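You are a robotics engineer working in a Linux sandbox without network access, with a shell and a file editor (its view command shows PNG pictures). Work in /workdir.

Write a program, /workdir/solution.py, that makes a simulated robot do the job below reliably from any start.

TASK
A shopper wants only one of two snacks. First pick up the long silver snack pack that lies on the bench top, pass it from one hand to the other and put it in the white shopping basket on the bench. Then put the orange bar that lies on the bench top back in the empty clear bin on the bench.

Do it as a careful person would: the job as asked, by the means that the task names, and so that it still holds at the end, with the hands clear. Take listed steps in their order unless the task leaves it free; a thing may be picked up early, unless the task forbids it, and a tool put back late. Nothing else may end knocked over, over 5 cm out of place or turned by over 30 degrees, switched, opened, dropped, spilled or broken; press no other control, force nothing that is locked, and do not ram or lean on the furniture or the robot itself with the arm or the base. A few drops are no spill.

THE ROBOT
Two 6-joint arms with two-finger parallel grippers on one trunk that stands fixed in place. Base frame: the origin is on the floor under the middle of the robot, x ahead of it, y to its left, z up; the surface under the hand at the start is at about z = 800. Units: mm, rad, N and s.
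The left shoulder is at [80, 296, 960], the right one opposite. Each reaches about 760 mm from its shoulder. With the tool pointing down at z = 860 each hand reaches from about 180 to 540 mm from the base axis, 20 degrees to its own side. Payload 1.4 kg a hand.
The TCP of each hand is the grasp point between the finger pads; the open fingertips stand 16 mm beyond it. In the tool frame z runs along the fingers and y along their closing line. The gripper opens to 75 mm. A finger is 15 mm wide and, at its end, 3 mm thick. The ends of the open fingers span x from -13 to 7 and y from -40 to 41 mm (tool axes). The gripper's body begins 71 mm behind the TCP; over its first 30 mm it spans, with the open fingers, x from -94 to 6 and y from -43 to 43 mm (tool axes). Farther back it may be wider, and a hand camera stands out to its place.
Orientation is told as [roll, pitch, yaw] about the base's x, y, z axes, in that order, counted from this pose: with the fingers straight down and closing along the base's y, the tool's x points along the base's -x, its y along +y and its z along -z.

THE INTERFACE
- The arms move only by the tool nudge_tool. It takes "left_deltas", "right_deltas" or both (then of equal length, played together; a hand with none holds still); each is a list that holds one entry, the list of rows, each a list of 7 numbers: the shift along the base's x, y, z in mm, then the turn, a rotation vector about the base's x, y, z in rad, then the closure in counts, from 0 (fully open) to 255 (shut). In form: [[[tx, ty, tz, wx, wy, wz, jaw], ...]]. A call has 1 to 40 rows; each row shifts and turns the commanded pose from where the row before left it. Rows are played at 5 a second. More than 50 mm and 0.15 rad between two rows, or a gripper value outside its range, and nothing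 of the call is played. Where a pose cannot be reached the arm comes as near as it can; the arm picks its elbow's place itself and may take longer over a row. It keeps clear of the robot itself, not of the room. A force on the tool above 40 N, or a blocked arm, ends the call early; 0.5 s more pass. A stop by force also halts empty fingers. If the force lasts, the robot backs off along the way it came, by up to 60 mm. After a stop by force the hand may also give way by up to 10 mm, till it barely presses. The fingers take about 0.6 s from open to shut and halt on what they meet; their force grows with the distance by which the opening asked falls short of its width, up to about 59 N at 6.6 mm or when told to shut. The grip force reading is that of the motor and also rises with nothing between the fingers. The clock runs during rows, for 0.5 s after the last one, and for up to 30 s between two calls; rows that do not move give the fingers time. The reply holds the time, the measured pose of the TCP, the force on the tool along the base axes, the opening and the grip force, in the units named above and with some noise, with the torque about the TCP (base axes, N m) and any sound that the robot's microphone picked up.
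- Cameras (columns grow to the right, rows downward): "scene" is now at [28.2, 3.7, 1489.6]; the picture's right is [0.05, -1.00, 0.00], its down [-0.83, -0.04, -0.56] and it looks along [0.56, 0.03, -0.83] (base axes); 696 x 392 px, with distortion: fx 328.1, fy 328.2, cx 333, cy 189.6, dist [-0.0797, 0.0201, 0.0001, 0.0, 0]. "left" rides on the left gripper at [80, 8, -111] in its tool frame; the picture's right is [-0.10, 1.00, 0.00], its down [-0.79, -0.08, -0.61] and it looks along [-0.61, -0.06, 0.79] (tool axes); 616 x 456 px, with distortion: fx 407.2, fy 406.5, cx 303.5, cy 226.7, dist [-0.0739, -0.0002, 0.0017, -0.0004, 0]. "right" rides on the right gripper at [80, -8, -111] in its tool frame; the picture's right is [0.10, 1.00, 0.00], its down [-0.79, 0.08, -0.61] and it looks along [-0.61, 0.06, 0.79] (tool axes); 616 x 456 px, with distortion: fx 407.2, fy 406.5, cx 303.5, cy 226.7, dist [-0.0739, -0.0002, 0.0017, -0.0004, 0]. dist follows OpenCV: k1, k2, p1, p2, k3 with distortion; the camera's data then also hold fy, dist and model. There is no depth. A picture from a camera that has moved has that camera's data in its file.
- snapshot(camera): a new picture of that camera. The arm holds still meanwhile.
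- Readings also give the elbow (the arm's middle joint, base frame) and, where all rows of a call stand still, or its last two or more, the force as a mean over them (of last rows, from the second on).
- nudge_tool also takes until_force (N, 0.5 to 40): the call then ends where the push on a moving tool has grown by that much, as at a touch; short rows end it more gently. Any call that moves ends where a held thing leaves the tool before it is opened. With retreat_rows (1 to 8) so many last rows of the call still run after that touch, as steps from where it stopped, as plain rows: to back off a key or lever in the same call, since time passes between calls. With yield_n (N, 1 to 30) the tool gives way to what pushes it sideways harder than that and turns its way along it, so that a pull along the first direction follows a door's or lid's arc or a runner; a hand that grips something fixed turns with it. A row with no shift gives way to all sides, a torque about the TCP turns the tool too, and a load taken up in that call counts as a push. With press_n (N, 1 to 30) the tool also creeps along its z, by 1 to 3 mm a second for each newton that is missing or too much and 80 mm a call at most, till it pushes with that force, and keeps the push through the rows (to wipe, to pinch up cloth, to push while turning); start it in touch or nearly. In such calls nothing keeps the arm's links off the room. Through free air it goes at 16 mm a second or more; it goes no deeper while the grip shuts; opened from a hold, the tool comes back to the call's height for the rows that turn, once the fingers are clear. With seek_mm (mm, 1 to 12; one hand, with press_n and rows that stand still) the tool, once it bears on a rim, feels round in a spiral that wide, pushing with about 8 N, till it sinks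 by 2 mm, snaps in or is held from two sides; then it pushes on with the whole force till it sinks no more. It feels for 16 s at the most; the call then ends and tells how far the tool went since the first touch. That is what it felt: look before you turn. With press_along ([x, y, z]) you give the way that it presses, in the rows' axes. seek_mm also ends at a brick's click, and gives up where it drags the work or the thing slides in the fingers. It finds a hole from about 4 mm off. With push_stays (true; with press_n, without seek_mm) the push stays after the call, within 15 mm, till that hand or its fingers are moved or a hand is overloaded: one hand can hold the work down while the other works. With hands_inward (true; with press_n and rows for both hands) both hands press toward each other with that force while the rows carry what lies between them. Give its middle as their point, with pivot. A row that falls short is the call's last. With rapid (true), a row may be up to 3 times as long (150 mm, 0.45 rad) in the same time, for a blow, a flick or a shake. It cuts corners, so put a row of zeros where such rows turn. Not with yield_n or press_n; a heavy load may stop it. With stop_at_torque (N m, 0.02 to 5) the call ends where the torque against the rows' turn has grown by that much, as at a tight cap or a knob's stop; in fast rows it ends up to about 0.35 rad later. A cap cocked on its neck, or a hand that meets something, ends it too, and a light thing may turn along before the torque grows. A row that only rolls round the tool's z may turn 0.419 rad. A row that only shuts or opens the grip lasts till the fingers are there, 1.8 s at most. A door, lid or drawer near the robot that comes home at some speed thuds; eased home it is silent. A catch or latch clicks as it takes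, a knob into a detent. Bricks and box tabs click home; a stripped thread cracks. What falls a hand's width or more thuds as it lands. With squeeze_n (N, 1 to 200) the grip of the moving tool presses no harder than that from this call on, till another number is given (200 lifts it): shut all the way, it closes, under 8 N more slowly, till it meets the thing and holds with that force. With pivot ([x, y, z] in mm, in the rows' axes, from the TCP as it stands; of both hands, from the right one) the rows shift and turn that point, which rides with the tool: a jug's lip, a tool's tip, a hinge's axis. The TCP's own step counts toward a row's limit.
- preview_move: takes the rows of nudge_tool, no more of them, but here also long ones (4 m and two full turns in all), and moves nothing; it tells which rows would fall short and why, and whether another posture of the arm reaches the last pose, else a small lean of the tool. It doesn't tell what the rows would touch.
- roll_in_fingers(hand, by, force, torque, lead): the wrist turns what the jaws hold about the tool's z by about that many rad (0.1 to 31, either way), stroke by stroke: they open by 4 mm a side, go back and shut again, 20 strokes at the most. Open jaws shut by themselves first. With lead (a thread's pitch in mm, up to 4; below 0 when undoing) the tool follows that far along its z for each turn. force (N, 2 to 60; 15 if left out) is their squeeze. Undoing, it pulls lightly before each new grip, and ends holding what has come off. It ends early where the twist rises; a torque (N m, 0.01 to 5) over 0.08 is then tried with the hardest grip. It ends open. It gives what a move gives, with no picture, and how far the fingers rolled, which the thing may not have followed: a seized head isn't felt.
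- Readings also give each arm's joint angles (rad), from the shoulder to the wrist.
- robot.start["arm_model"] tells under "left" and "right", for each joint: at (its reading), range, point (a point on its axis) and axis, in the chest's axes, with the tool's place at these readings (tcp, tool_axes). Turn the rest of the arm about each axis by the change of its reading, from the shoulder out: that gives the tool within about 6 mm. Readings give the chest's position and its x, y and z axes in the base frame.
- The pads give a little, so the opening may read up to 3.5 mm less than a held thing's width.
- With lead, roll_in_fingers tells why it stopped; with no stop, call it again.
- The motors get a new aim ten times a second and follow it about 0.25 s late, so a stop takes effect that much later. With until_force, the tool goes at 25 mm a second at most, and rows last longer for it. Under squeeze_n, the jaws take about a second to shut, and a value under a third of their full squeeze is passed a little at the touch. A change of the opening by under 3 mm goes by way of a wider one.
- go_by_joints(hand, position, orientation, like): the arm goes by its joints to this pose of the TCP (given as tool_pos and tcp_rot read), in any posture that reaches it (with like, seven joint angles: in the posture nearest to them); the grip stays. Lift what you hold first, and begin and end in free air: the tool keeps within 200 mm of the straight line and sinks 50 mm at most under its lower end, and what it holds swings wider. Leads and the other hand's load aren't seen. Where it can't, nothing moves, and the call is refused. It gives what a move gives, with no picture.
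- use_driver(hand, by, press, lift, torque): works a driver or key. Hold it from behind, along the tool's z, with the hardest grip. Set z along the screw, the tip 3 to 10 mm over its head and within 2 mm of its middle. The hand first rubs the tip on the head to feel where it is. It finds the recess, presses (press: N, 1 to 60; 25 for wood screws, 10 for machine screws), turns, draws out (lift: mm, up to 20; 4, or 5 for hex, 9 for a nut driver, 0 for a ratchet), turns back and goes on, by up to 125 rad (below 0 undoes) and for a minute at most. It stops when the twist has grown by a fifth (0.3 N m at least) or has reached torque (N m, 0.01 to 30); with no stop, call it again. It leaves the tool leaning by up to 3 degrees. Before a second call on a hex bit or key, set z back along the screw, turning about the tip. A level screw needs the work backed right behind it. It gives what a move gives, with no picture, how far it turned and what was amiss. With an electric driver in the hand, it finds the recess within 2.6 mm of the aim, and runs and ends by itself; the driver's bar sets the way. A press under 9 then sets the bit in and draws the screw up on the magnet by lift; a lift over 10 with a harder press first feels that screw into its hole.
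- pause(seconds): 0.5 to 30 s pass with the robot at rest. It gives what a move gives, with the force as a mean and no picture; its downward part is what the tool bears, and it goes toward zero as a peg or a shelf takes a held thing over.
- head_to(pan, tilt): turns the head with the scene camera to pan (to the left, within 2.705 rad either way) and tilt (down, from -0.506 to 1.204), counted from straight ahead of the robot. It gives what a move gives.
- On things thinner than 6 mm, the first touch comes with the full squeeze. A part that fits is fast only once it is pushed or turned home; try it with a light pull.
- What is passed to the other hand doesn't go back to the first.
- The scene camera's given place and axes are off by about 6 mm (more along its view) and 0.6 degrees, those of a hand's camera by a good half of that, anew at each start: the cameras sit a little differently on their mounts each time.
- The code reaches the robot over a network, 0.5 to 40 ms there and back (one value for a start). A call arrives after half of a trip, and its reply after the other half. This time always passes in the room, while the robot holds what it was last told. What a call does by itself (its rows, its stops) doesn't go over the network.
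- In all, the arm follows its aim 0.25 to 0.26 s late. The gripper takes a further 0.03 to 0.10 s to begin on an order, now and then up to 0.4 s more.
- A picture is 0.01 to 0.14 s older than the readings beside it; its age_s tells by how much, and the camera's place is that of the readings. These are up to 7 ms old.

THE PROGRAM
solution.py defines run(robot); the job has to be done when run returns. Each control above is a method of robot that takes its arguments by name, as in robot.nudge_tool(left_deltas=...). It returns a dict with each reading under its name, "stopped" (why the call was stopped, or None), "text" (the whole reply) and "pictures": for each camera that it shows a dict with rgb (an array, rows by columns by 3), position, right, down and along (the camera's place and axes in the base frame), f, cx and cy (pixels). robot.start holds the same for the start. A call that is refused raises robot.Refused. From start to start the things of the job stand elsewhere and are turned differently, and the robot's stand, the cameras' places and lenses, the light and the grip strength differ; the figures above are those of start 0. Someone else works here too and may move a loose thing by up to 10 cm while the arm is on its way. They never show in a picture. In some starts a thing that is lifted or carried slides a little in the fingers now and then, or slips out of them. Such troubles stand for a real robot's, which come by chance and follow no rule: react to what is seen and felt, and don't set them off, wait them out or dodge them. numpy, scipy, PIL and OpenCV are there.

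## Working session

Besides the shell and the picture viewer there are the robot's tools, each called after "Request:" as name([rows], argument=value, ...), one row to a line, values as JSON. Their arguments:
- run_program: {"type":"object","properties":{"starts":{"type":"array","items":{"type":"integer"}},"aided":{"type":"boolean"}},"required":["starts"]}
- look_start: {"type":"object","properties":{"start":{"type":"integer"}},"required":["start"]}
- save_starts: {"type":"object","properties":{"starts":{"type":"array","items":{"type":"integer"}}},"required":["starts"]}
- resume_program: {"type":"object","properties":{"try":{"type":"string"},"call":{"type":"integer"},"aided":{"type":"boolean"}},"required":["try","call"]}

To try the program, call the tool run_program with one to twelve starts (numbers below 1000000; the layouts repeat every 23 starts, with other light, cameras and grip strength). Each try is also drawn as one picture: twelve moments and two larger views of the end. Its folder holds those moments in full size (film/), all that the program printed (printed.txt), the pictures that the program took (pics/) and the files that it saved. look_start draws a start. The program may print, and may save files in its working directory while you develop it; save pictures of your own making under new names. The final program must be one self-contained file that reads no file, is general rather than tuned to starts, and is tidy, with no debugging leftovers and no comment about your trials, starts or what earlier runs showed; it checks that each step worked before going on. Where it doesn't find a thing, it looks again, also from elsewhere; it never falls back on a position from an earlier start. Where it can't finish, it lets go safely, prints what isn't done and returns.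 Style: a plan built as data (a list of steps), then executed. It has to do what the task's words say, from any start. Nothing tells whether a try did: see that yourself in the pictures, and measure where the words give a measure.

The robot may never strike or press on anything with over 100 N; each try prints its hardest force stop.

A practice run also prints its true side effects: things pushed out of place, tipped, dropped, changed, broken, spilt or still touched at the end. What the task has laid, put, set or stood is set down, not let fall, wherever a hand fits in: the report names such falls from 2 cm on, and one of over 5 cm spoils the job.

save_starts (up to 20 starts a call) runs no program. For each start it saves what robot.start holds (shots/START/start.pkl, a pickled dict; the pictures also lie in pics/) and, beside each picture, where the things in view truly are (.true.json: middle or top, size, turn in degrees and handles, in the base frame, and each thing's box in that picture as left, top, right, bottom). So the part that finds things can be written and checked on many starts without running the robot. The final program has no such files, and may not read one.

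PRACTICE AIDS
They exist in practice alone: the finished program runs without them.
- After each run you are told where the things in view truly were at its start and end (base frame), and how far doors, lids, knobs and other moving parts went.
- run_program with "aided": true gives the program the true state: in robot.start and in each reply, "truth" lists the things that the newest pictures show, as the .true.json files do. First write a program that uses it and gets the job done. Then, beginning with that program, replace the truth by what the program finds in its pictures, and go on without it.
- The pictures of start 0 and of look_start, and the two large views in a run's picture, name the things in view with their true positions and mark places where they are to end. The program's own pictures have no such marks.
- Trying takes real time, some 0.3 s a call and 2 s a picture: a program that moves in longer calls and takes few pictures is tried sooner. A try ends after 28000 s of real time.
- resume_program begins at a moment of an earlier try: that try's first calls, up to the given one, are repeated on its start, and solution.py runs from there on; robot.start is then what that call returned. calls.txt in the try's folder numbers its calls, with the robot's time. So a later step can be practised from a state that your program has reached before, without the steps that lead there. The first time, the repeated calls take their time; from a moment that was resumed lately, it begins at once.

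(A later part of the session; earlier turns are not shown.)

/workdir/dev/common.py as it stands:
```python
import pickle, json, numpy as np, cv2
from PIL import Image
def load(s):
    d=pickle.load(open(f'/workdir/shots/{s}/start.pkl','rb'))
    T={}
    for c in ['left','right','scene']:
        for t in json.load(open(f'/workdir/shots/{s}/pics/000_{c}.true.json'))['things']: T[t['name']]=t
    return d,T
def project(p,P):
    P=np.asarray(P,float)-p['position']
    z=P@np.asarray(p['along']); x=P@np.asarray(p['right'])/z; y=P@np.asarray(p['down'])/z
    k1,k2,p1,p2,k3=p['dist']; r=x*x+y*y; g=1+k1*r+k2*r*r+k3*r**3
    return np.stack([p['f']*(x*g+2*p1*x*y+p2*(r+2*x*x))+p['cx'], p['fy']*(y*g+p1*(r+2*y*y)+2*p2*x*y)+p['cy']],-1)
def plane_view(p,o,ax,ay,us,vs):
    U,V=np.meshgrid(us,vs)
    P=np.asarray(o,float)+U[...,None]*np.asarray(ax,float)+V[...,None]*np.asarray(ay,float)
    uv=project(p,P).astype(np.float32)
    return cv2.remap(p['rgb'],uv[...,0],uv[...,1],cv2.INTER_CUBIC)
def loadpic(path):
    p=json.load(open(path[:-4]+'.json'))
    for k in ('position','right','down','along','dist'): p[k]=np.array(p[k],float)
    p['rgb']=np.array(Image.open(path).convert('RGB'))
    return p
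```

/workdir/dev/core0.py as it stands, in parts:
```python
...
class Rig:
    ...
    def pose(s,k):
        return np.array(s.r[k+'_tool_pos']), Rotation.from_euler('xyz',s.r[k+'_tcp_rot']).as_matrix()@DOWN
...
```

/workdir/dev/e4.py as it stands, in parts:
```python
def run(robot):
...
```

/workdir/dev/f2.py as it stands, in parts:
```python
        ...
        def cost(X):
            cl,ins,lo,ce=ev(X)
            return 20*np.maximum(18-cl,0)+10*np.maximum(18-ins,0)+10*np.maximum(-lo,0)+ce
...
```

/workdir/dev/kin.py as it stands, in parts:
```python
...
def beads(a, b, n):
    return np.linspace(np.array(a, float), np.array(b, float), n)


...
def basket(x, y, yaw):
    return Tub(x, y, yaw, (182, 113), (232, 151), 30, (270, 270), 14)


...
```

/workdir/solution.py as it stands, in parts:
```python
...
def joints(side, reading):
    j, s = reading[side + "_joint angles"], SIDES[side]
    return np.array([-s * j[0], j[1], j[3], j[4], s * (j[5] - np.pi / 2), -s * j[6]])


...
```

View /workdir/dev/o.png

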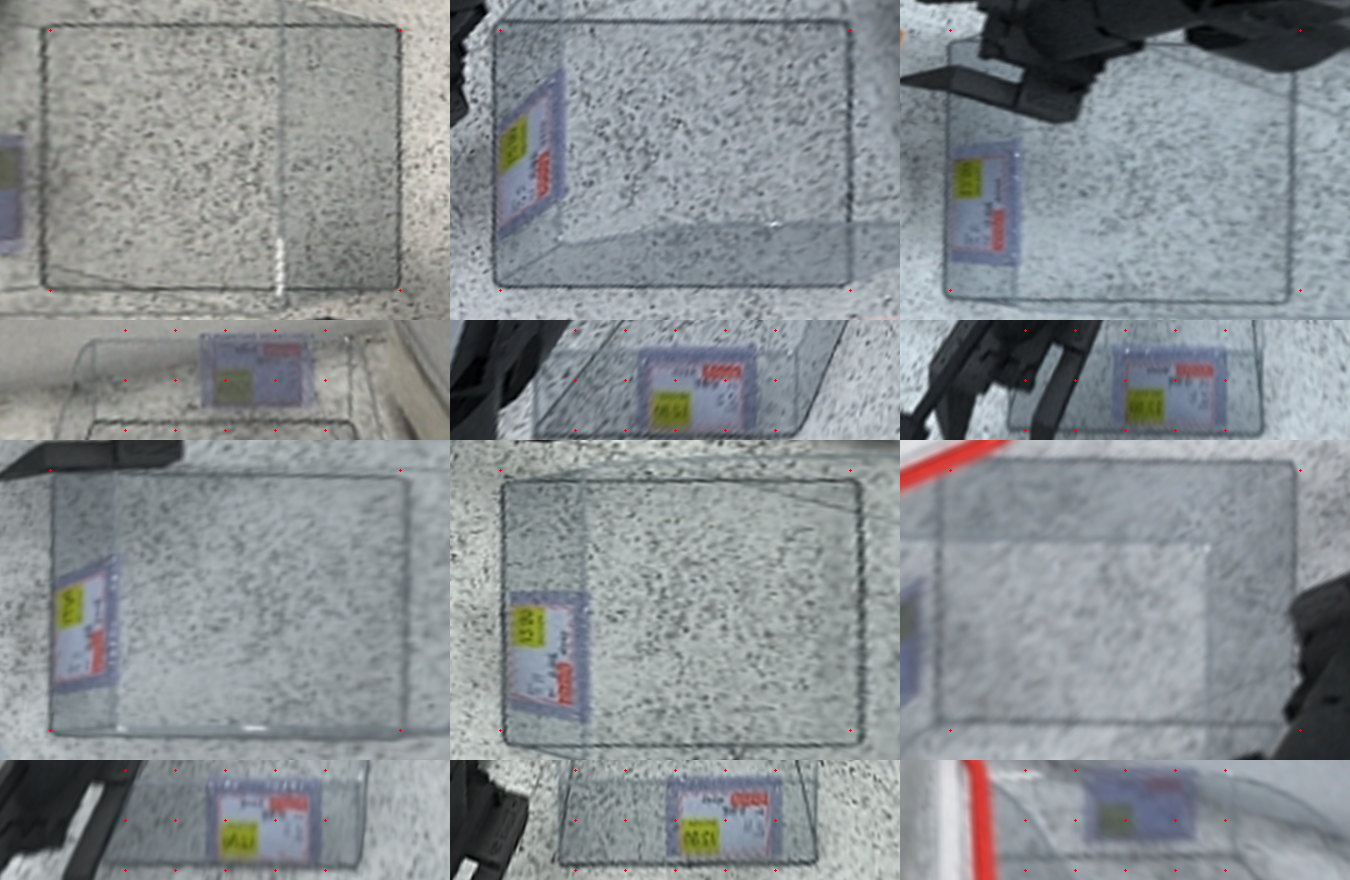

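```bash
cd /workdir/dev && mkdir -p src && cat > src/a_head.py <<'E'
"""Put the silver snack pack in the basket by way of both hands, then the orange bar in the clear bin.

Lengths are in mm and angles in rad, in the base frame. A pose is a pair (position, rotation matrix).
"""
from collections import namedtuple

import cv2
import numpy as np
from scipy.optimize import least_squares
from scipy.spatial import cKDTree
from scipy.spatial.transform import Rotation

BENCH = 800.0
UP = np.array([0.0, 0.0, 1.0])
SIDES = {"left": 1.0, "right": -1.0}


class Setback(Exception):
    """A step did not have the effect that it should have."""


E
cat > src/b_geom.py <<'E'
# ---------------------------------------------------------------- geometry

def turn(axis, angle):
    """Rotation matrices about the x, y or z axis."""
    angle = np.asarray(angle, float)
    m = np.zeros(angle.shape + (3, 3))
    j, k = (axis + 1) % 3, (axis + 2) % 3
    m[..., axis, axis] = 1
    m[..., j, j] = m[..., k, k] = np.cos(angle)
    m[..., k, j] = np.sin(angle)
    m[..., j, k] = -np.sin(angle)
    return m


def transposed(r):
    return np.swapaxes(r, -1, -2)


def rotvec(r):
    return Rotation.from_matrix(r).as_rotvec()


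def rotmat(v):
    return Rotation.from_rotvec(v).as_matrix()


def compose(a, b):
    return a[0] + (a[1] @ np.asarray(b[0], float)[..., None])[..., 0], a[1] @ b[1]


def inverse(a):
    return -(transposed(a[1]) @ a[0][..., None])[..., 0], transposed(a[1])


def shifted(a, offset):
    """The pose moved along its own axes."""
    return compose(a, (offset, np.eye(3)))


def placed(a, points):
    """Points given in the frame of a pose, in the frame that the pose is given in."""
    return a[0][..., None, :] + np.asarray(points, float) @ transposed(a[1])


def length(v):
    return np.linalg.norm(v, axis=-1)


def short(value, wanted):
    """By how much a value falls short of the wanted one."""
    return np.maximum(wanted - value, 0)


def evolve(cost, low, high, size=80, rounds=100, seeds=None):
    """Minimise a cost that takes many candidates at once, by differential evolution."""
    rng = np.random.default_rng(0)
    x = rng.uniform(low, high, (size * 6 if seeds is None else size, len(low)))
    if seeds is not None:
        x = np.vstack([x, np.clip(seeds, low, high)])
    c = cost(x)
    keep = np.argsort(c)[:size]
    x, c = x[keep], c[keep]
    for _ in range(rounds):
        a, b = rng.integers(size, size=(2, size))
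        best = np.argsort(c)[rng.integers(size // 6, size=size)]
        y = np.clip(x + rng.uniform(0.4, 0.9, (size, 1)) * (x[best] - x + x[a] - x[b]), low, high)
        d = cost(y)
        better = d < c
        x[better], c[better] = y[better], d[better]
    return x[c.argmin()], c.min()


E
cat > src/d_things.py <<'E'
# ---------------------------------------------------------------- the things

class Tub:
    """An open container on the bench; its own x axis runs along its length."""
    foot = mouth = heights = (0, 0)
    corner = lip = 0

    def __init__(self, x, y, yaw):
        self.at, self.yaw = np.array([x, y, BENCH]), yaw
        self.axes = turn(2, yaw)

    def moved(self, shift):
        return type(self)(*(self.at + shift)[:2], self.yaw)

    def _outside(self, local, share):
        ex = np.abs(local[..., 0]) - self.foot[0] - (self.mouth[0] - self.foot[0]) * share + self.corner
        ey = np.abs(local[..., 1]) - self.foot[1] - (self.mouth[1] - self.foot[1]) * share + self.corner
        return np.sqrt(np.maximum(ex, 0) ** 2 + np.maximum(ey, 0) ** 2) + np.minimum(np.maximum(ex, ey), 0) - self.corner

    def inside(self, points):
        """How far points lie within the outline of the floor."""
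        return -self._outside((points - self.at) @ self.axes, 0.0)

    def distance(self, points):
        """How far points lie from the walls and the rim."""
        local = (points - self.at) @ self.axes
        z, top = local[..., 2], np.interp(local[..., 0], [-self.mouth[0], self.mouth[0]], self.heights)
        out = self._outside(local, np.clip(z / top, 0, 1))
        wall = np.sqrt(out ** 2 + np.maximum(z - top, 0) ** 2) - 2
        return np.minimum(wall, np.sqrt((out - self.lip) ** 2 + (z - top) ** 2) - self.lip)


class Basket(Tub):
    foot, mouth, heights, corner, lip = (182, 113), (232, 152), (271, 271), 30, 14


class Bin(Tub):
    foot, mouth, heights, corner, lip = (175, 130), (177, 131), (84, 124), 5, 0


class Snack:
    """A wrapped snack with pinched ends; its own x runs along it, y across it and z through it."""

    def __init__(self, name, size, pinch, colour):
        self.name, self.size, self.colour = name, size, colour
        x, y, z = np.array(size) / 2
        ring = [(y, 0), (0.75 * y, 0.95 * z), (-0.75 * y, 0.95 * z), (-y, 0), (-0.75 * y, -0.95 * z), (0.75 * y, -0.95 * z)]
        self.corners = np.array([(end * (x - pinch), a, b) for end in (-1, 1) for a, b in ring]
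                                + [(end * x, a, 0) for end in (-1, 1) for a in (y, -y)])
        self.edges = np.array([(i, i + 6) for i in range(6)] + [(e + i, e + (i + 1) % 6) for e in (0, 6) for i in range(6)]
                              + [(6 * e + i, 12 + 2 * e + (1 < i < 5)) for e in (0, 1) for i in range(6)]
                              + [(12, 13), (14, 15)])
        self.beads = np.array([(a, b, 0, z + 1) for a in np.linspace(z - x, x - z, 6) for b in (y - z, z - y)])


E
cat > src/e_see.py <<'E'
# ---------------------------------------------------------------- seeing

class View:
    """A picture with the lens distortion taken out."""

    def __init__(self, picture):
        self.lens = np.array([[picture["f"], 0, picture["cx"]], [0, picture.get("fy", picture["f"]), picture["cy"]], [0, 0, 1]])
        raw = np.ascontiguousarray(picture["rgb"], np.uint8)
        self.rgb = cv2.undistort(raw, self.lens, np.array(picture.get("dist", [0] * 5), float)).astype(np.float32)
        self.pose = np.array(picture["position"], float), np.array([picture[k] for k in ("right", "down", "along")], float).T

    def pixels(self, points):
        ray = (points - self.pose[0]) @ self.pose[1] @ self.lens.T
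        return ray[..., :2] / np.maximum(ray[..., 2:], 5)

    def onto(self, pixels, z):
        """Where the rays through pixels meet the level plane at a height."""
        ray = np.c_[pixels, np.ones(len(pixels))] @ np.linalg.inv(self.lens).T @ self.pose[1].T
        return self.pose[0] + ray * (z - self.pose[0][2]) / np.minimum(ray[:, 2:], -1e-3)

    def sample(self, image, points):
        at = self.pixels(points).astype(np.float32)
        return cv2.remap(image, at[..., 0], at[..., 1], cv2.INTER_LINEAR)

    def tints(self):
        """Brightness, and red and blue against green, with the camera's colour cast taken out."""
        smooth = cv2.GaussianBlur(self.rgb, (0, 0), 1.0) + 4
        light = smooth.mean(2)
        red, blue = np.log(smooth[..., 0] / smooth[..., 1]), np.log(smooth[..., 2] / smooth[..., 1])
        lit = light > np.percentile(light, 55)
        return light / np.median(light[lit]), red - np.median(red[lit]), blue - np.median(blue[lit])


def level_grid(middle, yaw, reach, cell, z):
    """A level square of points; its rows run along the direction yaw."""
    steps = np.arange(-reach, reach + 1, cell, dtype=np.float32)
    u, v = np.meshgrid(steps, steps)
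    c, s = np.cos(yaw), np.sin(yaw)
    return np.stack([middle[0] + c * u - s * v, middle[1] + s * u + c * v, np.full_like(u, z)], -1)


def sweep(score, middle, reach, cell, z, count):
    """The best value, place and yaw of a score that is computed on turned level grids."""
    best = (-np.inf, None, None)
    for yaw in np.arange(count) * np.pi / count:
        grid = level_grid(middle, yaw, reach, cell, z)
        values = score(grid)
        at = np.unravel_index(values.argmax(), values.shape)
        if values[at] > best[0]:
            best = (float(values[at]), grid[at].astype(float), yaw)
    return best


def handle_line():
    """The middle line of the basket's two red handles, folded down on its rim."""
    quarter = np.array([(92, 163), (225, 163), (243, 156), (250, 138), (250, 70), (256, 55), (256, 0)], float)
    way = np.r_[0, np.cumsum(length(np.diff(quarter, axis=0)))]
    dense = np.stack([np.interp(np.arange(0, way[-1], 2), way, c) for c in quarter.T], 1)
    return np.vstack([dense * (a, b) for a in (-1, 1) for b in (-1, 1)])


def find_basket(view):
    """The basket, by its red handles, or None."""
    _, red, blue = view.tints()
    mask = (red > 0.6) & (blue > -0.35) & (blue < 0.3)
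    line, z, cell = handle_line(), BENCH + 277, 10
    stamp = np.zeros((41, 61), np.float32)
    stamp[tuple(np.round(line[:, ::-1] / cell + (20, 30)).astype(int).T)] = 1
    spread = cv2.GaussianBlur(mask.astype(np.float32), (0, 0), 3)
    _, at, yaw = sweep(lambda grid: cv2.filter2D(view.sample(spread, grid), -1, stamp, borderType=cv2.BORDER_CONSTANT),
                       (620, 200), 620, cell, z, 45)
    seen = view.onto(np.argwhere(mask)[:, ::-1], z)[:, :2]
    tree = cKDTree(line)

    def local(x):
        return (seen - x[:2]) @ turn(2, x[2])[:2, :2]

    x = np.array([at[0], at[1], yaw])
    seen = seen[tree.query(local(x))[0] < 35]
    if len(seen) < 100:
        return None
    x = least_squares(lambda x: tree.query(local(x))[0], x, loss="soft_l1", f_scale=10, x_scale=(1, 1, 0.004)).x
    covered = np.mean(cKDTree(local(x)).query(line)[0] < 8)
    return Basket(*x) if covered > 0.5 else None


def find_bin(view):
    """The clear bin, by the dark outline of its floor and the label on its low wall, or None."""
    grey = np.log(view.rgb.mean(2) + 10)
    cell = 2.5
    long, wide = 352 / cell, 262 / cell

    def pair(image, run, apart):
        along = cv2.blur(image, (9, 1))
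        ridge = np.minimum(np.roll(along, 3, 0), np.roll(along, -3, 0)) - along
        line = cv2.dilate(cv2.blur(np.clip(ridge, -0.04, 0.12), (int(run) - 8, 1)), np.ones((3, 1)))
        return np.roll(line, round(apart / 2), 0), np.roll(line, -round(apart / 2), 0)

    def score(grid):
        image = view.sample(grey, grid)
        sides = [*pair(image, long, wide), *(side.T for side in pair(np.ascontiguousarray(image.T), wide, long))]
        return (sum(sides) + 2 * np.min(sides, 0)) / 6

    value, at, yaw = sweep(score, (720, -200), 450, cell, BENCH + 3, 120)
    print('DBG bin', value)
    if value < 0.045:
        return None
    _, red, blue = view.tints()
    across, height = np.meshgrid(np.arange(-50, 51, 4), np.arange(15, 76, 4))

    def label(angle):
        points = at + np.stack([np.full_like(across, -176), across, height], -1) @ turn(2, angle).T
        return view.sample(np.hypot(red, blue), points).mean()

    return Bin(at[0], at[1], max((yaw, yaw + np.pi), key=label))


def silver(view):
    """From -1 to 1, how much each pixel looks like the pack's bluish foil; 0 on the dark fingers."""
    light, red, blue = view.tints()
    evidence = np.clip((blue - red - 0.075) / 0.05, -1, 1)
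    evidence[(red > 0.01) | (blue - red > 0.45)] = -1
    return evidence * np.clip((light - 0.25) / 0.15, 0, 1)


def orange(view):
    """From -1 to 1, how much each pixel looks like the bar's orange wrapper with its green panel."""
    light, red, blue = view.tints()
    wrapper = (red > 0.2) & (blue < -0.3) & (red < 1.1)
    beside = cv2.blur(wrapper.astype(np.float32), (51, 51)) > 0.03
    panel = beside & ((red < -0.25) | (blue < -0.2))
    whole = cv2.morphologyEx((wrapper | panel).astype(np.uint8), cv2.MORPH_CLOSE, np.ones((7, 7)))
    return np.where(whole, 1, -np.clip((light - 0.25) / 0.15, 0, 1)).astype(np.float32)


PACK = Snack("silver pack", (166, 49, 20), 26, silver)
BAR = Snack("orange bar", (125, 30, 28), 18, orange)


def find_snack(view, snack):
    """The pose of a snack that lies on the bench top, or None."""
    evidence = snack.colour(view)
    cell = 4
    long, wide = (2 * round(s / cell / 2) - 1 for s in snack.size[:2])

    def score(grid):
        image = view.sample(evidence, grid)
        core = cv2.boxFilter(image, -1, (long, wide), normalize=False)
        whole = cv2.boxFilter(image, -1, (long + 12, wide + 12), normalize=False)
        return core / (long * wide) - (whole - core) / ((long + 12) * (wide + 12) - long * wide)

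    value, at, yaw = sweep(score, (560, -60), 480, cell, BENCH + 0.7 * snack.size[2], 36)
    print('DBG snack', value)
    if value < 0.9:
        return None
    return np.array([at[0], at[1], BENCH + snack.size[2] / 2]), turn(2, yaw)


E
cat > t1.py <<'E'
from common import *
import time,io,contextlib
exec(''.join(open('src/'+f).read() for f in('a_head.py','b_geom.py','d_things.py','e_see.py')))
def ang(a,b,m=180): return (np.degrees(a)-b+m/2)%m-m/2
for s in range(40):
    d,T=load(s); v=View(d['pictures']['scene']); t=time.time(); o=f'{s:2d}'
    f=io.StringIO()
    with contextlib.redirect_stdout(f):
        B=find_basket(v); b=T['bench shopping basket']
        o+=' basket '+(f"{(B.at-b['centre'])[:2].round()} {ang(B.yaw,b['yaw']):.0f}" if B else 'none')
        B=find_bin(v); b=T['rose cake bin']
        o+=' bin '+(f"{(B.at-b['centre'])[:2].round()} {ang(B.yaw,b['yaw']+90,360):.0f}" if B else 'none')
        for S,n in((PACK,'dried fish pack'),(BAR,'crisp bar')):
            P=find_snack(v,S); b=T[n]
            o+=' | '+(f"{(P[0]-b['centre'])[:2].round()} {ang(np.arctan2(P[1][1,0],P[1][0,0]),0):.0f}" if P else 'none')
    print(o,[round(float(l.split()[-1]),3) for l in f.getvalue().splitlines()],round(time.time()-t,1),flush=True)
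E
python3 t1.py
```

```text
 0 basket [7. 9.] -1 bin [6. 3.] 0 | [0. 4.] 0 | [0. 4.] 0 [0.119, 1.727, 1.811] 1.1
 1 basket [-26.  -4.] 1 bin [-18.  15.] 0 | [-172.  534.] 80 | [-201.  594.] 65 [0.074, 1.612, 1.675] 1.0
 2 basket [ 2. 13.] -0 bin [ 2. 14.] -2 | [-4. 12.] 0 | [-4. 12.] 0 [0.095, 1.613, 1.814] 1.0
 3 basket [6. 5.] -1 bin [-2. -3.] 0 | [-8.  4.] 0 | [-8.  0.] 0 [0.098, 1.597, 1.799] 1.0
 4 basket [-0. -7.] 0 bin [ 1. -2.] 0 | [-171.  550.] 85 | [-197.  601.] 55 [0.066, 1.524, 1.789] 1.0
 5 basket [-2. -1.] -2 bin [-14.   3.] -2 | [-171.  518.] 80 | [-14.  10.] 0 [0.1, 1.311, 1.758] 0.9
 6 basket [23. 20.] -1 bin [16.  9.] -0 | [ 8. 12.] 0 | [ 4. 12.] 0 [0.069, 1.226, 1.412] 0.9
 7 basket [-2. -1.] -0 bin [-0.  0.] -0 | [-4.  0.] 0 | none [0.055, 1.182, 0.874] 0.9
 8 basket [19. 21.] 0 bin [23.  1.] -1 | [6. 6.] 0 | [2. 6.] 0 [0.054, 1.507, 1.54] 1.0
 9 basket [ 1. -5.] -0 bin [-1. -5.] 0 | [-176.  535.] 80 | [-10.  -6.] 0 [0.112, 1.524, 1.713] 1.0
10 basket [-13.  -5.] -0 bin [-16.  -5.] 0 | [-180.  536.] 80 | [-22.  -2.] 0 [0.095, 1.604, 1.672] 1.0
11 basket [-4.  0.] 0 bin none | [-175.  550.] 85 | [-202.  611.] 60 [0.04, 1.625, 1.699] 0.9
12 basket [11.  9.] 0 bin [20. -2.] 0 | [-165.  533.] 80 | [-197.  601.] 65 [0.077, 1.538, 1.648] 0.9
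13 basket [-8.  2.] 1 bin [-1. 13.] 1 | [-161.  553.] 85 | [ 0. 16.] 0 [0.056, 1.404, 1.801] 0.9
14 basket [1. 9.] 0 bin [3. 6.] 2 | [-4.  4.] 0 | [0. 4.] 0 [0.087, 1.664, 1.577] 1.0
15 basket [-1. -4.] 0 bin [-2.  0.] 0 | [-289. -516.] -80 | [-214.  625.] 45 [0.062, 1.514, 1.456] 0.9
16 basket [7. 6.] -1 bin [2. 7.] -0 | [2. 6.] 0 | [-2. 10.] 0 [0.09, 1.544, 1.595] 1.0
17 basket [ 6. -4.] 1 bin [  8. -10.] 1 | [ 0. -8.] 0 | [ 0. -8.] 0 [0.107, 1.282, 1.757] 1.0
18 basket [11. 22.] -0 bin [ 9. 12.] 0 | [ 2. 16.] 0 | [-2. 12.] 0 [0.118, 1.631, 1.515] 1.0
19 basket [-12.  -3.] 0 bin [-14.   4.] 0 | [-10.   2.] 0 | [-14.   6.] 0 [0.084, 1.707, 1.531] 1.0
20 basket [ 6. 16.] 0 bin [ 6. 11.] 0 | [-170.  526.] 80 | [-2. 14.] 0 [0.057, 1.435, 1.46] 1.0
21 basket [2. 3.] -1 bin [1. 0.] 0 | [-168.  534.] 80 | [-6.  6.] 0 [0.098, 1.63, 1.756] 1.0
22 basket [15. 14.] -0 bin none | [-2.  6.] 0 | [-238.  821.] 70 [0.044, 1.183, 1.395] 1.0
23 basket [9. 2.] -1 bin [ 2. -5.] -1 | [0. 0.] 0 | [-4.  0.] 0 [0.118, 1.653, 1.801] 1.0
24 basket [-8.  7.] 0 bin [-12.   6.] 0 | [-176.  535.] 80 | [-239. -346.] -80 [0.104, 1.59, 1.647] 1.1
25 basket [-2. -4.] 0 bin [4. 2.] 0 | [0. 0.] 0 | [0. 0.] 0 [0.089, 1.733, 1.8] 1.1
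26 basket [10. -3.] -0 bin [15. -6.] 0 | [8. 0.] 0 | [ 5. -4.] -5 [0.086, 1.521, 1.555] 1.1
27 basket [-1. -3.] -0 bin [-6.  4.] 0 | [-171.  542.] 85 | [-9.  1.] -5 [0.088, 1.474, 1.656] 1.0
28 basket [12.  8.] -1 bin [ 5. -5.] -2 | [-169.  530.] 80 | [-194.  609.] 65 [0.091, 1.487, 1.626] 1.0
29 basket [-4.  3.] -1 bin [-6.  4.] 1 | [-8.  4.] 0 | [-8.  4.] 0 [0.096, 1.509, 1.355] 0.9
30 basket [-3.  9.] -0 bin [-3.  8.] -0 | [-289. -516.] -80 | [-220.  619.] 45 [0.088, 1.481, 1.526] 1.0
31 basket [ 1. 11.] 0 bin [-3. 13.] -1 | [-6. 10.] 0 | [-6. 14.] 0 [0.084, 1.68, 1.524] 1.0
32 basket [12.  9.] 0 bin [21. -1.] 0 | [-167.  521.] 80 | [6. 2.] 0 [0.056, 1.407, 1.715] 1.0
33 basket [8. 0.] 1 bin [ 14. -10.] 0 | [-168.  534.] 80 | [ 2. -6.] 0 [0.061, 1.564, 1.704] 1.0
34 basket [-11.  -1.] -0 bin none | [-175.  550.] 85 | [-200.  614.] 60 [0.035, 1.661, 1.592] 1.0
35 basket [25.  1.] -1 bin [14. -7.] 0 | [-158.  524.] 80 | [-192.  612.] 65 [0.077, 1.355, 1.617] 0.9
36 basket [ 6. -8.] -0 bin [-1. -2.] -0 | [-149.  552.] 85 | [-4.  0.] 0 [0.058, 1.364, 1.798] 1.0
37 basket [28. -2.] -1 bin none | [16. -8.] 0 | [ 16. -12.] 0 [0.043, 1.468, 1.548] 0.9
38 basket [10. -9.] 0 bin [ 11. -10.] 0 | [-181.  546.] 85 | [-204.  614.] 55 [0.053, 1.395, 1.237] 0.9
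39 basket [ 1. -6.] -1 bin [-7. -4.] -0 | [-6.  2.] 0 | [-14.   2.] 0 [0.079, 1.383, 1.481] 1.0
```

```bash
cd /workdir/dev && cat > src/c_arm.py <<'E'
# ---------------------------------------------------------------- the arms

# A posture is [yaw, shoulder, elbow, wrist pitch, wrist swing, roll], signed alike for both arms.
# Its bounds lie a little inside the joints' ends and keep the elbow from locking straight.
LOW = np.array([-1.7, -1.2, 0.50, -1.47, -1.35, -2.0])
HIGH = np.array([1.7, 1.9, 2.85, 1.49, 1.35, 2.0])
UPPER_ARM = np.array([0, 0, 264.0])
FOREARM = np.array([245.0, 0, 60])
WRIST_LINK = 74.0
SHOULDER_OFFSET = 20.0
WRIST_IN_TOOL = np.array([-44.0, 0, -166.3])
FLANGE = np.array([[0.0, 0, 1], [0, 1, 0], [-1, 0, 0]])
FINGERS_DOWN = np.diag([-1.0, 1, -1])
WIDE_OPEN = 75.0


def root(side):
    return np.array([60.0, 300 * SIDES[side], 960])


def links(side, q):
    """The poses of upper arm, forearm, wrist and tool."""
    r = turn(2, q[..., 0])
    upper = root(side) + r[..., 0] * SHOULDER_OFFSET, r @ turn(1, q[..., 1])
    fore = compose(upper, (UPPER_ARM, turn(1, q[..., 2] - np.pi / 2)))
    wrist = compose(fore, (FOREARM, turn(1, q[..., 3])))
    hand = compose(wrist, ((WRIST_LINK, 0, 0), turn(2, q[..., 4]) @ turn(0, q[..., 5]) @ FLANGE))
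    return upper, fore, wrist, shifted(hand, -WRIST_IN_TOOL)


def tool_pose(side, q):
    return links(side, q)[-1]


def posture(side, pose):
    """The posture that gives a tool pose; it lies outside the bounds where the pose is out of reach."""
    c = shifted(pose, WRIST_IN_TOOL)[0] - root(side)
    yaw = np.arctan2(c[..., 1], c[..., 0])
    m = turn(2, -yaw) @ pose[1] @ FLANGE.T
    pitch = np.arctan2(-m[..., 2, 0], m[..., 0, 0])
    swing = np.arcsin(np.clip(m[..., 1, 0], -1, 1))
    roll = np.arctan2(-m[..., 1, 2], m[..., 1, 1])
    x = length(c[..., :2]) - SHOULDER_OFFSET - WRIST_LINK * np.cos(pitch)
    z = c[..., 2] + WRIST_LINK * np.sin(pitch)
    a, b = length(UPPER_ARM), length(FOREARM)
    bend = np.arccos(np.clip((x * x + z * z - a * a - b * b) / (2 * a * b), -1, 1))
    shoulder = np.arctan2(x, z) - np.arctan2(b * np.sin(bend), a + b * np.cos(bend))
    elbow = bend + np.arctan2(FOREARM[2], FOREARM[0]) - short(a + b, np.hypot(x, z)) / 100
    return np.stack([yaw, shoulder, elbow, pitch - shoulder - elbow + np.pi / 2, swing, roll], -1)


def overreach(q):
    return (short(q, LOW) + short(HIGH, q)).sum(-1)


def raised(side, q, height):
    """The posture with the whole arm swung up about the shoulder, so that the tool rises by a height."""
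    out = length(tool_pose(side, q)[0][:2] - root(side)[:2]) - SHOULDER_OFFSET
    return q - np.array([0, height / out, 0, 0, 0, 0])


# The robot's shape, as beads [x, y, z, radius] in the frames of its links.
ARM_BEADS = [np.linspace([0, 0, 160, 40], [0, 0, 264, 44], 3),
             np.linspace([0, 0, 60, 40], [245, 0, 60, 34], 10),
             np.array([[0, 0, 0, 38], [35, 0, 30, 30], [74, 0, 66, 38.0]])]


def hand_beads(gap):
    parts = [np.linspace([-44, 0, -185, 32], [-44, 0, -115, 32], 4),
             np.linspace([10, 0, -120, 12], [45, 0, -120, 12], 2), [[84, 0, -118, 24], [-85, 0, -108, 18]]]
    for s in (-1, 1):
        y = s * gap / 2
        parts += [np.linspace([-3, y + s, 8, 8], [-7, y + 4 * s, -56, 13], 4),
                  np.linspace([-22, y + 2 * s, -14, 9], [-78, y + 4 * s, -66, 14], 3),
                  np.linspace([-8, 32 * s, -85, 16], [-80, 32 * s, -85, 16], 3), [[-44, y + 10 * s, -74, 16]]]
    return np.vstack(parts)


def body(side, q, hand):
    """The middles and radii of the beads of an arm with the given hand; the hand's come last."""
    sets = ARM_BEADS + [hand]
    middles = [placed(link, beads[:, :3]) for link, beads in zip(links(side, q), sets)]
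    return np.concatenate(middles, -2), np.concatenate([beads[:, 3] for beads in sets])


def rods(side, q):
    """A coarse shape of an arm, as rods (end, end, radius)."""
    upper, fore, wrist, tool = links(side, q)
    back, front, stalk, camera = placed(tool, [(-44, 0, -170), (-25, 0, -40), (0, 0, -118), (84, 0, -118)])
    return [(upper[0], fore[0], 45), (shifted(fore, (0, 0, 50))[0], wrist[0], 50), (back, front, 70), (stalk, camera, 25),
            (wrist[0], shifted(wrist, (74, 0, 66))[0], 40)]


def rod_distance(points, a, b, radius):
    d, axis = points - a, b - a
    return length(d - np.clip(d @ axis / (axis @ axis), 0, 1)[..., None] * axis) - radius


E
cat > src/f_plan.py <<'E'
# ---------------------------------------------------------------- choosing poses and routes

class Space:
    """What one arm has to keep clear of."""

    def __init__(self, side, tubs, other=None):
        self.side, self.tubs = side, [tub for tub in tubs if tub]
        self.rods = rods(*other) if other else []

    def clearance(self, q, hand, floor=BENCH):
        points, radii = body(self.side, q, hand)
        gaps = [points[..., 2] - floor, 610 - np.abs(points[..., 1])]
        gaps += [tub.distance(points) for tub in self.tubs] + [rod_distance(points, *rod) for rod in self.rods]
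        tool, upper = points[..., -len(hand):, :], links(self.side, q)[0]
        own = [rod_distance(placed(inverse(upper), tool), -UPPER_ARM / 3, UPPER_ARM, 45), length(tool[..., :2]) - 130]
        return np.minimum((np.min(gaps, 0) - radii).min(-1), (np.min(own, 0) - hand[:, 3]).min(-1))

    def route(self, start, goal, hand, wanted=40.0):
        """Postures that lead from the start to the goal through free air."""
        ends = self.clearance(np.array([start, goal]), hand)
        straight = self.clearance(np.linspace(start, goal, 60), hand)
        ramp = np.linspace(0, 60 * length(goal - start), 60)
        if np.all(straight >= np.minimum(wanted, np.minimum(ends[0] + ramp, ends[1] + ramp[::-1])) - 2):
            return [goal]
        least = min(15.0, ends.min() - 2)
        shares = np.linspace(0, 1, 11)[1:, None]

        def corners(x):
            return np.concatenate([np.tile(start, (len(x), 1, 1)), x.reshape(len(x), -1, 6), np.tile(goal, (len(x), 1, 1))], 1)

        def cost(x):
            way = corners(x)
            legs = np.diff(way, axis=1)
            gaps = self.clearance(way[:, :-1, None] + legs[:, :, None] * shares, hand)
            near = ((short(gaps, wanted) ** 2).mean(2) * (length(legs) + 0.1)).sum(1)
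            return (legs ** 2).sum((1, 2)) + 0.05 * near + 3 * short(gaps, least).max((1, 2))

        for attempt in range(3):
            rng = np.random.default_rng(attempt)
            lifted = np.array([0, -1.0, -0.3, 0, 0, 0]) * rng.uniform(0, 1, (200, 1, 1))
            seeds = np.linspace(start, goal, 5)[1:-1] + lifted + rng.normal(0, 0.25, (200, 1, 6)) + rng.normal(0, 0.15, (200, 3, 6))
            x, _ = evolve(cost, np.tile(LOW, 3), np.tile(HIGH, 3), 36, 50 * (1 + attempt), seeds.reshape(200, -1))
            way = corners(x[None])[0]
            gap = self.clearance(np.linspace(way[:-1], way[1:], 40), hand).min()
            print('DBG route', self.side, attempt, ends.round(), round(gap))
            if gap > least - 6:
                return list(way[1:])
        raise Setback(f"the {self.side} arm has no free way")


def resting_posture(space):
    """A posture with the arm drawn back to its own side, clear of everything."""
    liked = np.array([0.5 * SIDES[space.side], -0.45, 2.1, 1.1, 0, 0])
    hand = hand_beads(WIDE_OPEN)
    return evolve(lambda q: ((q - liked) ** 2).sum(1) + 0.05 * short(space.clearance(q, hand, BENCH + 60), 45),
                  LOW, HIGH, 40, 40, liked[None])[0]


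LOOK_HEIGHT = 70.0


def choose_grasp(space, lying, back):
    """A grasp from above across a lying snack, behind its middle by `back`, the fingertips at the bench top."""
    flip, lean, roll = (a.ravel() for a in np.meshgrid([0, np.pi], np.arange(-0.2, 0.56, 0.05), np.arange(-0.24, 0.25, 0.04)))
    heading = turn(2, np.arctan2(lying[1][1, 0], lying[1][0, 0]) + flip)
    axes = heading @ turn(0, roll) @ turn(1, -lean) @ FINGERS_DOWN
    points = np.array([*lying[0][:2], BENCH + 17]) - back * heading[..., 0] + UP * 37 * np.abs(roll)[:, None]
    q = np.array([posture(space.side, (points + UP * h, axes)) for h in (0, LOOK_HEIGHT)])
    gaps = space.clearance(q, hand_beads(WIDE_OPEN), -np.inf).min(0)
    beyond = overreach(q).max(0)
    best = np.argmin(1000 * beyond + short(gaps, 25) + 20 * np.abs(lean - 0.35) + 100 * np.abs(roll) + np.abs(q[0, :, 5]))
    print('DBG grasp', flip[best], lean[best].round(2), roll[best].round(2), gaps[best].round(), beyond[best].round(2))
    if beyond[best] > 0.1 or gaps[best] < -8:
        raise Setback(f"the {space.side} hand cannot get at the snack")
    return points[best], axes[best]


# The taking hand's poses in the pack's frame. It comes from the side and shuts on the flat faces of the free end.
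TAKE = np.array([40.0, 0, 0]), np.array([[-1.0, 0, 0], [0, 0, -1], [0, -1, 0]])
TAKE_FROM = shifted(TAKE, (0, 0, -65))
TAKE_LOOK = shifted(TAKE, (85, -25, -90))
GIVE_WAY = (0, 0, -55)


def choose_meeting(tubs, held, over):
    """The right arm's posture for offering the pack: low over a free place on the bench, open to the left hand."""
    right, left = Space("right", tubs), Space("left", tubs)
    hand = hand_beads(WIDE_OPEN)

    def trouble(q):
        tool = tool_pose("right", q)
        pack = compose(tool, held)
        giver = np.array([q, posture("right", shifted(tool, GIVE_WAY))])
        taker = np.array([posture("left", compose(pack, pose)) for pose in (TAKE, TAKE_FROM, TAKE_LOOK)])
        gaps = np.minimum(right.clearance(giver, hand, BENCH + 15).min(0), left.clearance(taker, hand, BENCH + 15).min(0))
        strain = (short(taker, LOW + 0.15) + short(HIGH - 0.15, taker)).sum(-1).max(0) + overreach(giver).max(0)
        return pack, gaps, strain

    def cost(q):
        pack, gaps, strain = trouble(q)
        sight = pack[0] - shifted(compose(pack, TAKE_LOOK), (80, 0, -111))[0]
        aside = sum(short(-tub.inside(pack[0]), 90) for tub in right.tubs)
        return (1000 * strain + 4 * short(gaps, 40) + 0.2 * length(pack[0][:, :2] - over[:2]) + short(pack[0][:, 0], over[0])
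                + 0.3 * pack[0][:, 2] + 0.3 * aside + 150 * short(-sight[:, 2] / length(sight), 0.45))

    q, _ = evolve(cost, LOW, HIGH, 60, 70)
    pack, gaps, strain = trouble(q[None])
    print('DBG meeting', q.round(2), pack[0].round(), pack[1][0].T.round(2).tolist(), gaps.round(), strain.round(2))
    if gaps[0] < 10 or strain[0] > 0.1:
        raise Setback("there is no room for the hands to meet")
    return q


FLOOR = BENCH + 4


def choose_lay(space, tub, snack, held, gap, margin):
    """The posture that sets a held snack on a tub's floor as flat as can be, and how far its middle is then from lying."""
    hand = hand_beads(gap)

    def measure(q):
        tool = tool_pose(space.side, q)
        thing = compose(tool, held)
        corners = placed(thing, snack.corners)
        fingers = (placed(tool, hand[:, :3])[..., 2] - hand[:, 3]).min(1)
        lowest = corners[..., 2].min(1)
        bad = (short(space.clearance(q, hand, -np.inf), margin) + short(tub.inside(corners).min(1), 25)
               + short(np.minimum(lowest, fingers + 3), FLOOR))
        return tool, thing, lowest - FLOOR, thing[0][:, 2] - FLOOR - snack.size[2] / 2, bad

    def cost(q):
        tool, thing, hover, height, bad = measure(q)
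        shelf = np.abs(tool[1][:, 2, 1])  # The lower finger must be steep enough to shed the snack.
        roomy = short(space.clearance(q, hand, -np.inf), 45) + short(tub.inside(thing[0]), 70)
        return 10 * bad + height + 0.5 * hover + 100 * short(0.55, shelf) + 5 * shelf + 0.15 * roomy

    q, _ = evolve(cost, LOW, HIGH, 90, 110)
    _, _, _, height, bad = measure(q[None])
    return q, height[0] + 5 * bad[0]


RIM_APPROACH = (0, 0, -50)


def choose_rim_grip(space, basket, travel, skip=0):
    """A pinch on the basket's rim from which the arm can slide the basket by `travel` without slewing it."""
    spots = [((s * 243, t), (0, 1)) for s in (-1, 1) for t in range(-105, 106, 35)]
    spots += [((t, s * 160), (1, 0)) for s in (-1, 1) for t in (-185, -160, -135, -40, 0, 40, 135, 160, 185)]
    spot, tilt, lean, flip = (a.ravel() for a in np.meshgrid(
        np.arange(len(spots)), np.arange(-1.1, 1.11, 0.05), np.arange(-0.9, 0.91, 0.1), [0, np.pi]))
    arms = np.array([(*at, 0) for at, _ in spots])[spot] @ basket.axes.T
    heading = basket.yaw + np.array([np.arctan2(run[1], run[0]) for _, run in spots])[spot] + flip
    grip = basket.at + arms + UP * 260, turn(2, heading) @ turn(0, tilt) @ turn(1, lean) @ FINGERS_DOWN
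    there = grip[0] + travel, grip[1]
    q = np.array([posture(space.side, pose) for pose in (grip, shifted(grip, RIM_APPROACH), there, shifted(there, RIM_APPROACH))])
    lever = np.abs(np.cross(arms, travel / length(travel))[:, 2])
    cost = 1000 * overreach(q).max(0) + 0.5 * lever + 60 * tilt ** 2 + 30 * lean ** 2
    some = np.argsort(cost)[:600]
    hand = hand_beads(WIDE_OPEN)
    gaps = space.clearance(q[0, some], hand[hand[:, 2] < -60])
    ranked = some[np.argsort(cost[some] + 3 * short(gaps, 15))]
    firsts = ranked[np.sort(np.unique(spot[ranked], return_index=True)[1])]
    firsts = firsts[overreach(q[:, firsts]).max(0) < 0.04]
    if not len(firsts):
        raise Setback("the basket's rim is out of reach")
    best = firsts[skip % min(len(firsts), 2)]
    print('DBG rim', spots[spot[best]][0], tilt[best].round(2), lean[best].round(2), lever[best].round(), q[0, best].round(2), overreach(q[:, best]).max().round(2))
    return grip[0][best], grip[1][best]


E
cat > t2.py <<'E'
from common import *
import time,io,contextlib
exec(''.join(open('src/'+f).read() for f in('a_head.py','b_geom.py','c_arm.py','d_things.py','e_see.py','f_plan.py')))
np.set_printoptions(precision=2,suppress=True,linewidth=200)
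for s in range(23):
    d,T=load(s); t=time.time()
    b=T['bench shopping basket']; B=Basket(*b['centre'][:2],np.radians(b['yaw']))
    b=T['rose cake bin']; N=Bin(*b['centre'][:2],np.radians(b['yaw']+90))
    to=root('left')-B.at; to[2]=0; to/=length(to); hs=[]
    for dist in range(0,330,30):
        B2=B.moved(to*dist); q,h=choose_lay(Space('left',[B2,N]),B2,PACK,inverse(TAKE),45,25); hs.append(round(h))
        if h<21: break
    print('==',s,hs,dist,B2.at[:2].round(),q,round(time.time()-t,1))
    try:
        if dist: choose_rim_grip(Space('left',[B,N]),B,to*dist)
    except Setback as e: print(e)
E
python3 t2.py
```

```text
== 0 [19] 0 [598. 367.] [ 0.3   0.81  1.26  1.09  0.05 -2.  ] 0.2
== 1 [126, 100, 78, 51, 29, 20] 150 [624. 283.] [-0.03  0.89  1.12  0.96  0.05 -1.43] 1.3
DBG rim (-185, 160) -0.15 -0.5 22.0 [ 0.01  0.55  0.83  1.26  0.15 -0.58] 0.0
== 2 [131, 85, 70, 54, 41, 30, 16] 180 [525. 359.] [ 0.11  0.78  1.35  1.02 -0.02  1.53] 1.5
DBG rim (0, -160) -0.45 -0.0 4.0 [ 0.24  0.53  0.93  1.24 -0.06 -1.45] 0.0
== 3 [69, 55, 40, 30, 20] 120 [606. 312.] [ 0.11  0.91  1.09  1.01 -0.06 -0.71] 1.1
DBG rim (-243, 0) 0.35 -0.0 5.0 [-0.08  0.31  1.2   1.28  0.03  1.5 ] 0.0
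== 4 [80, 64, 52, 39, 23, 20] 150 [585. 193.] [-0.32  0.9   1.1   0.99  0.14  0.45] 1.3
DBG rim (243, -70) -0.35 0.1 16.0 [-0.03  0.32  1.21  1.26 -0.08 -1.62] 0.0
== 5 [65, 43, 21] 60 [638. 275.] [-0.07  0.89  1.14  0.81  0.03  1.17] 0.6
DBG rim (243, 105) 0.25 0.2 19.0 [-0.14  0.07  1.51  1.25  0.1   1.94] 0.0
== 6 [84, 70, 55, 37, 25, 13] 150 [600. 277.] [-0.16  0.88  1.25  0.74  0.32  0.72] 1.1
DBG rim (-243, -70) 0.35 0.1 15.0 [-0.21  0.34  1.18  1.27  0.08  1.62] 0.0
== 7 [170, 120, 83, 70, 55, 41, 32, 15] 210 [543. 253.] [-0.35  0.87  1.17  1.09 -0.01  1.53] 1.5
DBG rim (-40, 160) 0.45 0.2 4.0 [-0.21  0.66  0.76  1.25  0.13  1.71] 0.0
== 8 [100, 75, 54, 29, 31, 27, 13] 180 [562. 297.] [-0.08  0.69  1.57  0.56  0.21  1.  ] 1.3
DBG rim (-243, -105) -0.3 -0.3 20.0 [ 0.09  0.32  1.16  1.25  0.09 -1.01] 0.0
== 9 [48, 36, 25, 15] 90 [529. 294.] [ 0.23  0.79  1.32  1.02  0.   -1.61] 0.8
DBG rim (-40, -160) -0.3 0.1 11.0 [ 0.09  0.17  1.38  1.27 -0.04 -1.77] 0.0
== 10 [20] 0 [614. 266.] [-0.14  0.89  1.13  0.94  0.07  0.86] 0.2
== 11 [75, 62, 45, 33, 26, 12] 150 [581. 219.] [-0.03  0.85  1.3   0.74 -0.36 -0.62] 1.1
DBG rim (243, -35) -0.35 0.1 3.0 [-0.02  0.32  1.21  1.26 -0.09 -1.59] 0.0
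== 12 [86, 73, 58, 43, 26, 13] 150 [604. 290.] [ 0.09  0.87  1.28  0.68 -0.33 -0.77] 1.2
DBG rim (-243, 70) -0.35 0.1 0.0 [ 0.1   0.33  1.2   1.25 -0.04 -1.73] 0.0
== 13 [53, 41, 28, 17] 90 [536. 245.] [-0.16  0.79  1.32  1.05  0.03 -2.  ] 0.8
DBG rim (-40, 160) 0.3 0.2 2.0 [-0.3   0.23  1.33  1.27  0.19  1.62] 0.0
== 14 [52, 29, 27, 12] 90 [586. 283.] [ 0.07  0.8   1.41  0.62 -0.29 -0.85] 0.8
DBG rim (-243, 105) -0.35 0.1 12.0 [ 0.14 -0.03  1.62  1.2  -0.03 -1.75] 0.0
== 15 [94, 75, 55, 44, 34, 13] 150 [578. 260.] [ 0.11  0.78  1.4   0.66  0.07 -1.78] 1.1
DBG rim (-135, -160) 0.2 -0.5 5.0 [-0.07  0.48  0.95  1.24 -0.25  0.85] 0.0
== 16 [74, 59, 47, 35, 24, 15] 150 [528. 303.] [-0.02  0.85  1.23  1.07  0.   -1.83] 1.1
DBG rim (40, -160) 0.35 0.1 12.0 [-0.07  0.37  1.14  1.27  0.01  1.8 ] 0.0
== 17 [14] 0 [515. 290.] [ 0.11  0.66  1.56  0.86 -0.12 -0.46] 0.2
== 18 [36, 23, 15] 60 [528. 366.] [ 0.11  0.86  1.21  1.07  0.   -1.82] 0.6
DBG rim (40, -160) 0.25 0.2 17.0 [0.01 0.09 1.5  1.27 0.14 1.78] 0.0
== 19 [196, 157, 110, 83, 70, 54, 43, 33, 18] 240 [550. 266.] [-0.13  0.8   1.29  1.04  0.05 -2.  ] 1.7
DBG rim (-40, 160) 0.5 0.3 20.0 [-0.15  0.74  0.68  1.16  0.16  1.82] 0.0
== 20 [26, 15] 30 [522. 242.] [-0.1   0.86  1.2   1.08  0.    2.  ] 0.4
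DBG rim (0, 160) -0.3 0.1 20.0 [-0.01 -0.01  1.58  1.27 -0.1  -1.58] 0.0
== 21 [58, 39, 33, 22, 19] 120 [565. 190.] [-0.34  0.84  1.21  0.96  0.13  0.43] 0.9
DBG rim (-243, 70) -0.35 -0.0 12.0 [-0.08  0.12  1.43  1.24  0.04 -1.67] 0.0
== 22 [77, 59, 44, 24, 16] 120 [585. 307.] [ 0.03  0.83  1.25  1.01 -0.02  1.65] 1.0
DBG rim (160, 160) 0.2 -0.4 3.0 [ 0.    0.35  1.11  1.26 -0.15  0.8 ] 0.0
```

```bash
cd /workdir/dev && cat > src/g_rig.py <<'E'
# ---------------------------------------------------------------- driving the robot

class Rig:
    """The robot's controls, with the latest readings and the pose that each hand was last sent to."""

    def __init__(self, robot):
        self.robot, self.reading = robot, robot.start
        self.aim = {side: self.pose(side) for side in SIDES}
        self.opening = {side: WIDE_OPEN for side in SIDES}
        self.head_mount = np.zeros(3), np.eye(3)

    def call(self, control, **arguments):
        try:
            reply = getattr(self.robot, control)(**arguments)
        except self.robot.Refused as refusal:
            raise Setback(f"{control} was refused: {refusal}") from refusal
        if "left_tool_pos" in reply:
            self.reading = reply
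        for t in reply.get('truth', []): TRUTH[t['name']] = t  # DBG
        return reply

    def pose(self, side):
        angles = self.reading[side + "_tcp_rot"]
        return np.array(self.reading[side + "_tool_pos"]), Rotation.from_euler("xyz", angles).as_matrix() @ FINGERS_DOWN

    def posture(self, side):
        return posture(side, self.aim[side])

    def gap(self, side):
        return self.reading[side + "_finger_gap"]

    def lag(self, side):
        """How far the hand stands from where it was sent."""
        return self.pose(side)[0] - self.aim[side][0]

    def play(self, side, poses, **options):
        jaw = round(255 * (1 - self.opening[side] / WIDE_OPEN))
        for first in range(0, len(poses), 40):
            last, rows = self.aim[side], []
            for pose in poses[first:first + 40]:
                rows.append([*(pose[0] - last[0]).tolist(), *rotvec(pose[1] @ last[1].T).tolist(), jaw])
                last = pose
            reply = self.call("nudge_tool", **{side + "_deltas": [rows]}, **options)
            self.aim[side] = last
            print('DBG', reply['time_s'], side, self.pose(side)[0].round(), 'lag', self.lag(side).round(), 'F', np.round(reply[side + '_wrist_force']), 'gap', self.gap(side), reply['stopped'] or '', *[l for l in reply['text'].split('\n') if not l.startswith(('left_', 'right_', 'chest', 'head', 'time_s', 'left joints', 'right joints'))])
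            if reply["stopped"] or "out of reach" in reply["text"]:
                missing = length(self.lag(side))
                self.aim[side] = self.pose(side)
                if reply["stopped"] or missing > 20:
                    raise Setback(f"the {side} hand stopped early: {reply['stopped'] or 'out of reach'}")

    def follow(self, side, postures, step=30.0):
        """Move the joints evenly from posture to posture, the tool by `step` in a row at the most."""
        poses, start = [], self.posture(side)
        for goal in postures:
            points, axes = tool_pose(side, np.linspace(start, goal, 21))
            rates = (20 * length(np.diff(points, axis=0)).max() / step, np.abs(goal - start).max() / 0.12,
                     20 * length(rotvec(axes[1:] @ transposed(axes[:-1]))).max() / 0.12)
            poses += zip(*tool_pose(side, np.linspace(start, goal, int(max(rates)) + 2)[1:]))
            start = goal
        self.play(side, poses + poses[-1:])

    def glide(self, side, goal, step=12.0):
        """Move the tool in a straight line."""
        point, axes = self.aim[side]
        shift, twist = goal[0] - point, rotvec(goal[1] @ axes.T)
        shares = np.linspace(0, 1, int(max(length(shift) / step, length(twist) / 0.1)) + 2)[1:]
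        self.play(side, [(point + shift * s, rotmat(twist * s) @ axes) for s in shares] + [goal])

    def settle(self, side, goal):
        """Move in a straight line and make up for the give of the joints."""
        self.glide(side, goal)
        if length(self.lag(side)) > 3:
            self.glide(side, (goal[0] - 0.8 * np.clip(self.lag(side), -10, 10), goal[1]))

    def open(self, side, opening=WIDE_OPEN):
        self.opening[side] = opening
        self.play(side, [self.aim[side]] * 3)

    def shut(self, side, force=20):
        """Close the fingers and tell the width of what they hold."""
        self.opening[side] = 0.0
        before = np.inf
        for _ in range(4):
            self.play(side, [self.aim[side]] * 2, squeeze_n=force)
            if before - self.gap(side) < 1:
                break
            before = self.gap(side)
        return self.gap(side)

    def look(self, camera):
        return View(self.call("snapshot", camera=camera)["pictures"][camera])

    def look_round(self, pan, tilt):
        if np.abs(np.subtract(self.reading["head pan, tilt"], (pan, tilt))).max() > 0.02:
            self.call("head_to", pan=pan, tilt=tilt)
            self.call("pause", seconds=0.5)
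        view = self.look("scene")
        view.pose = compose(view.pose, self.head_mount)
        return view


TRUTH = {}  # DBG
np.set_printoptions(precision=2, suppress=True, linewidth=200)  # DBG
E
cat > e5.py <<'E'
def run(robot):
    g=Rig(robot)
    B=find_basket(g.look_round(.45,.9)); print(B.at,np.degrees(B.yaw))
    for side,other in(('right','left'),('left','right')):
        sp=Space(side,[B],(other,g.posture(other)))
        q=resting_posture(sp); print(q)
        g.follow(side,sp.route(g.posture(side),q,hand_beads(75)))
    for a in((0,.9),(-.5,.9),(0,.6),(0,1.18),(.5,.9)): g.look_round(*a)
E
cat src/[a-g]_*.py e5.py | grep -v DBG > ../solution.py; sed -i 's/; print(q)//; s/; print(B.at.*//' ../solution.py
```

```text
(no output)
```

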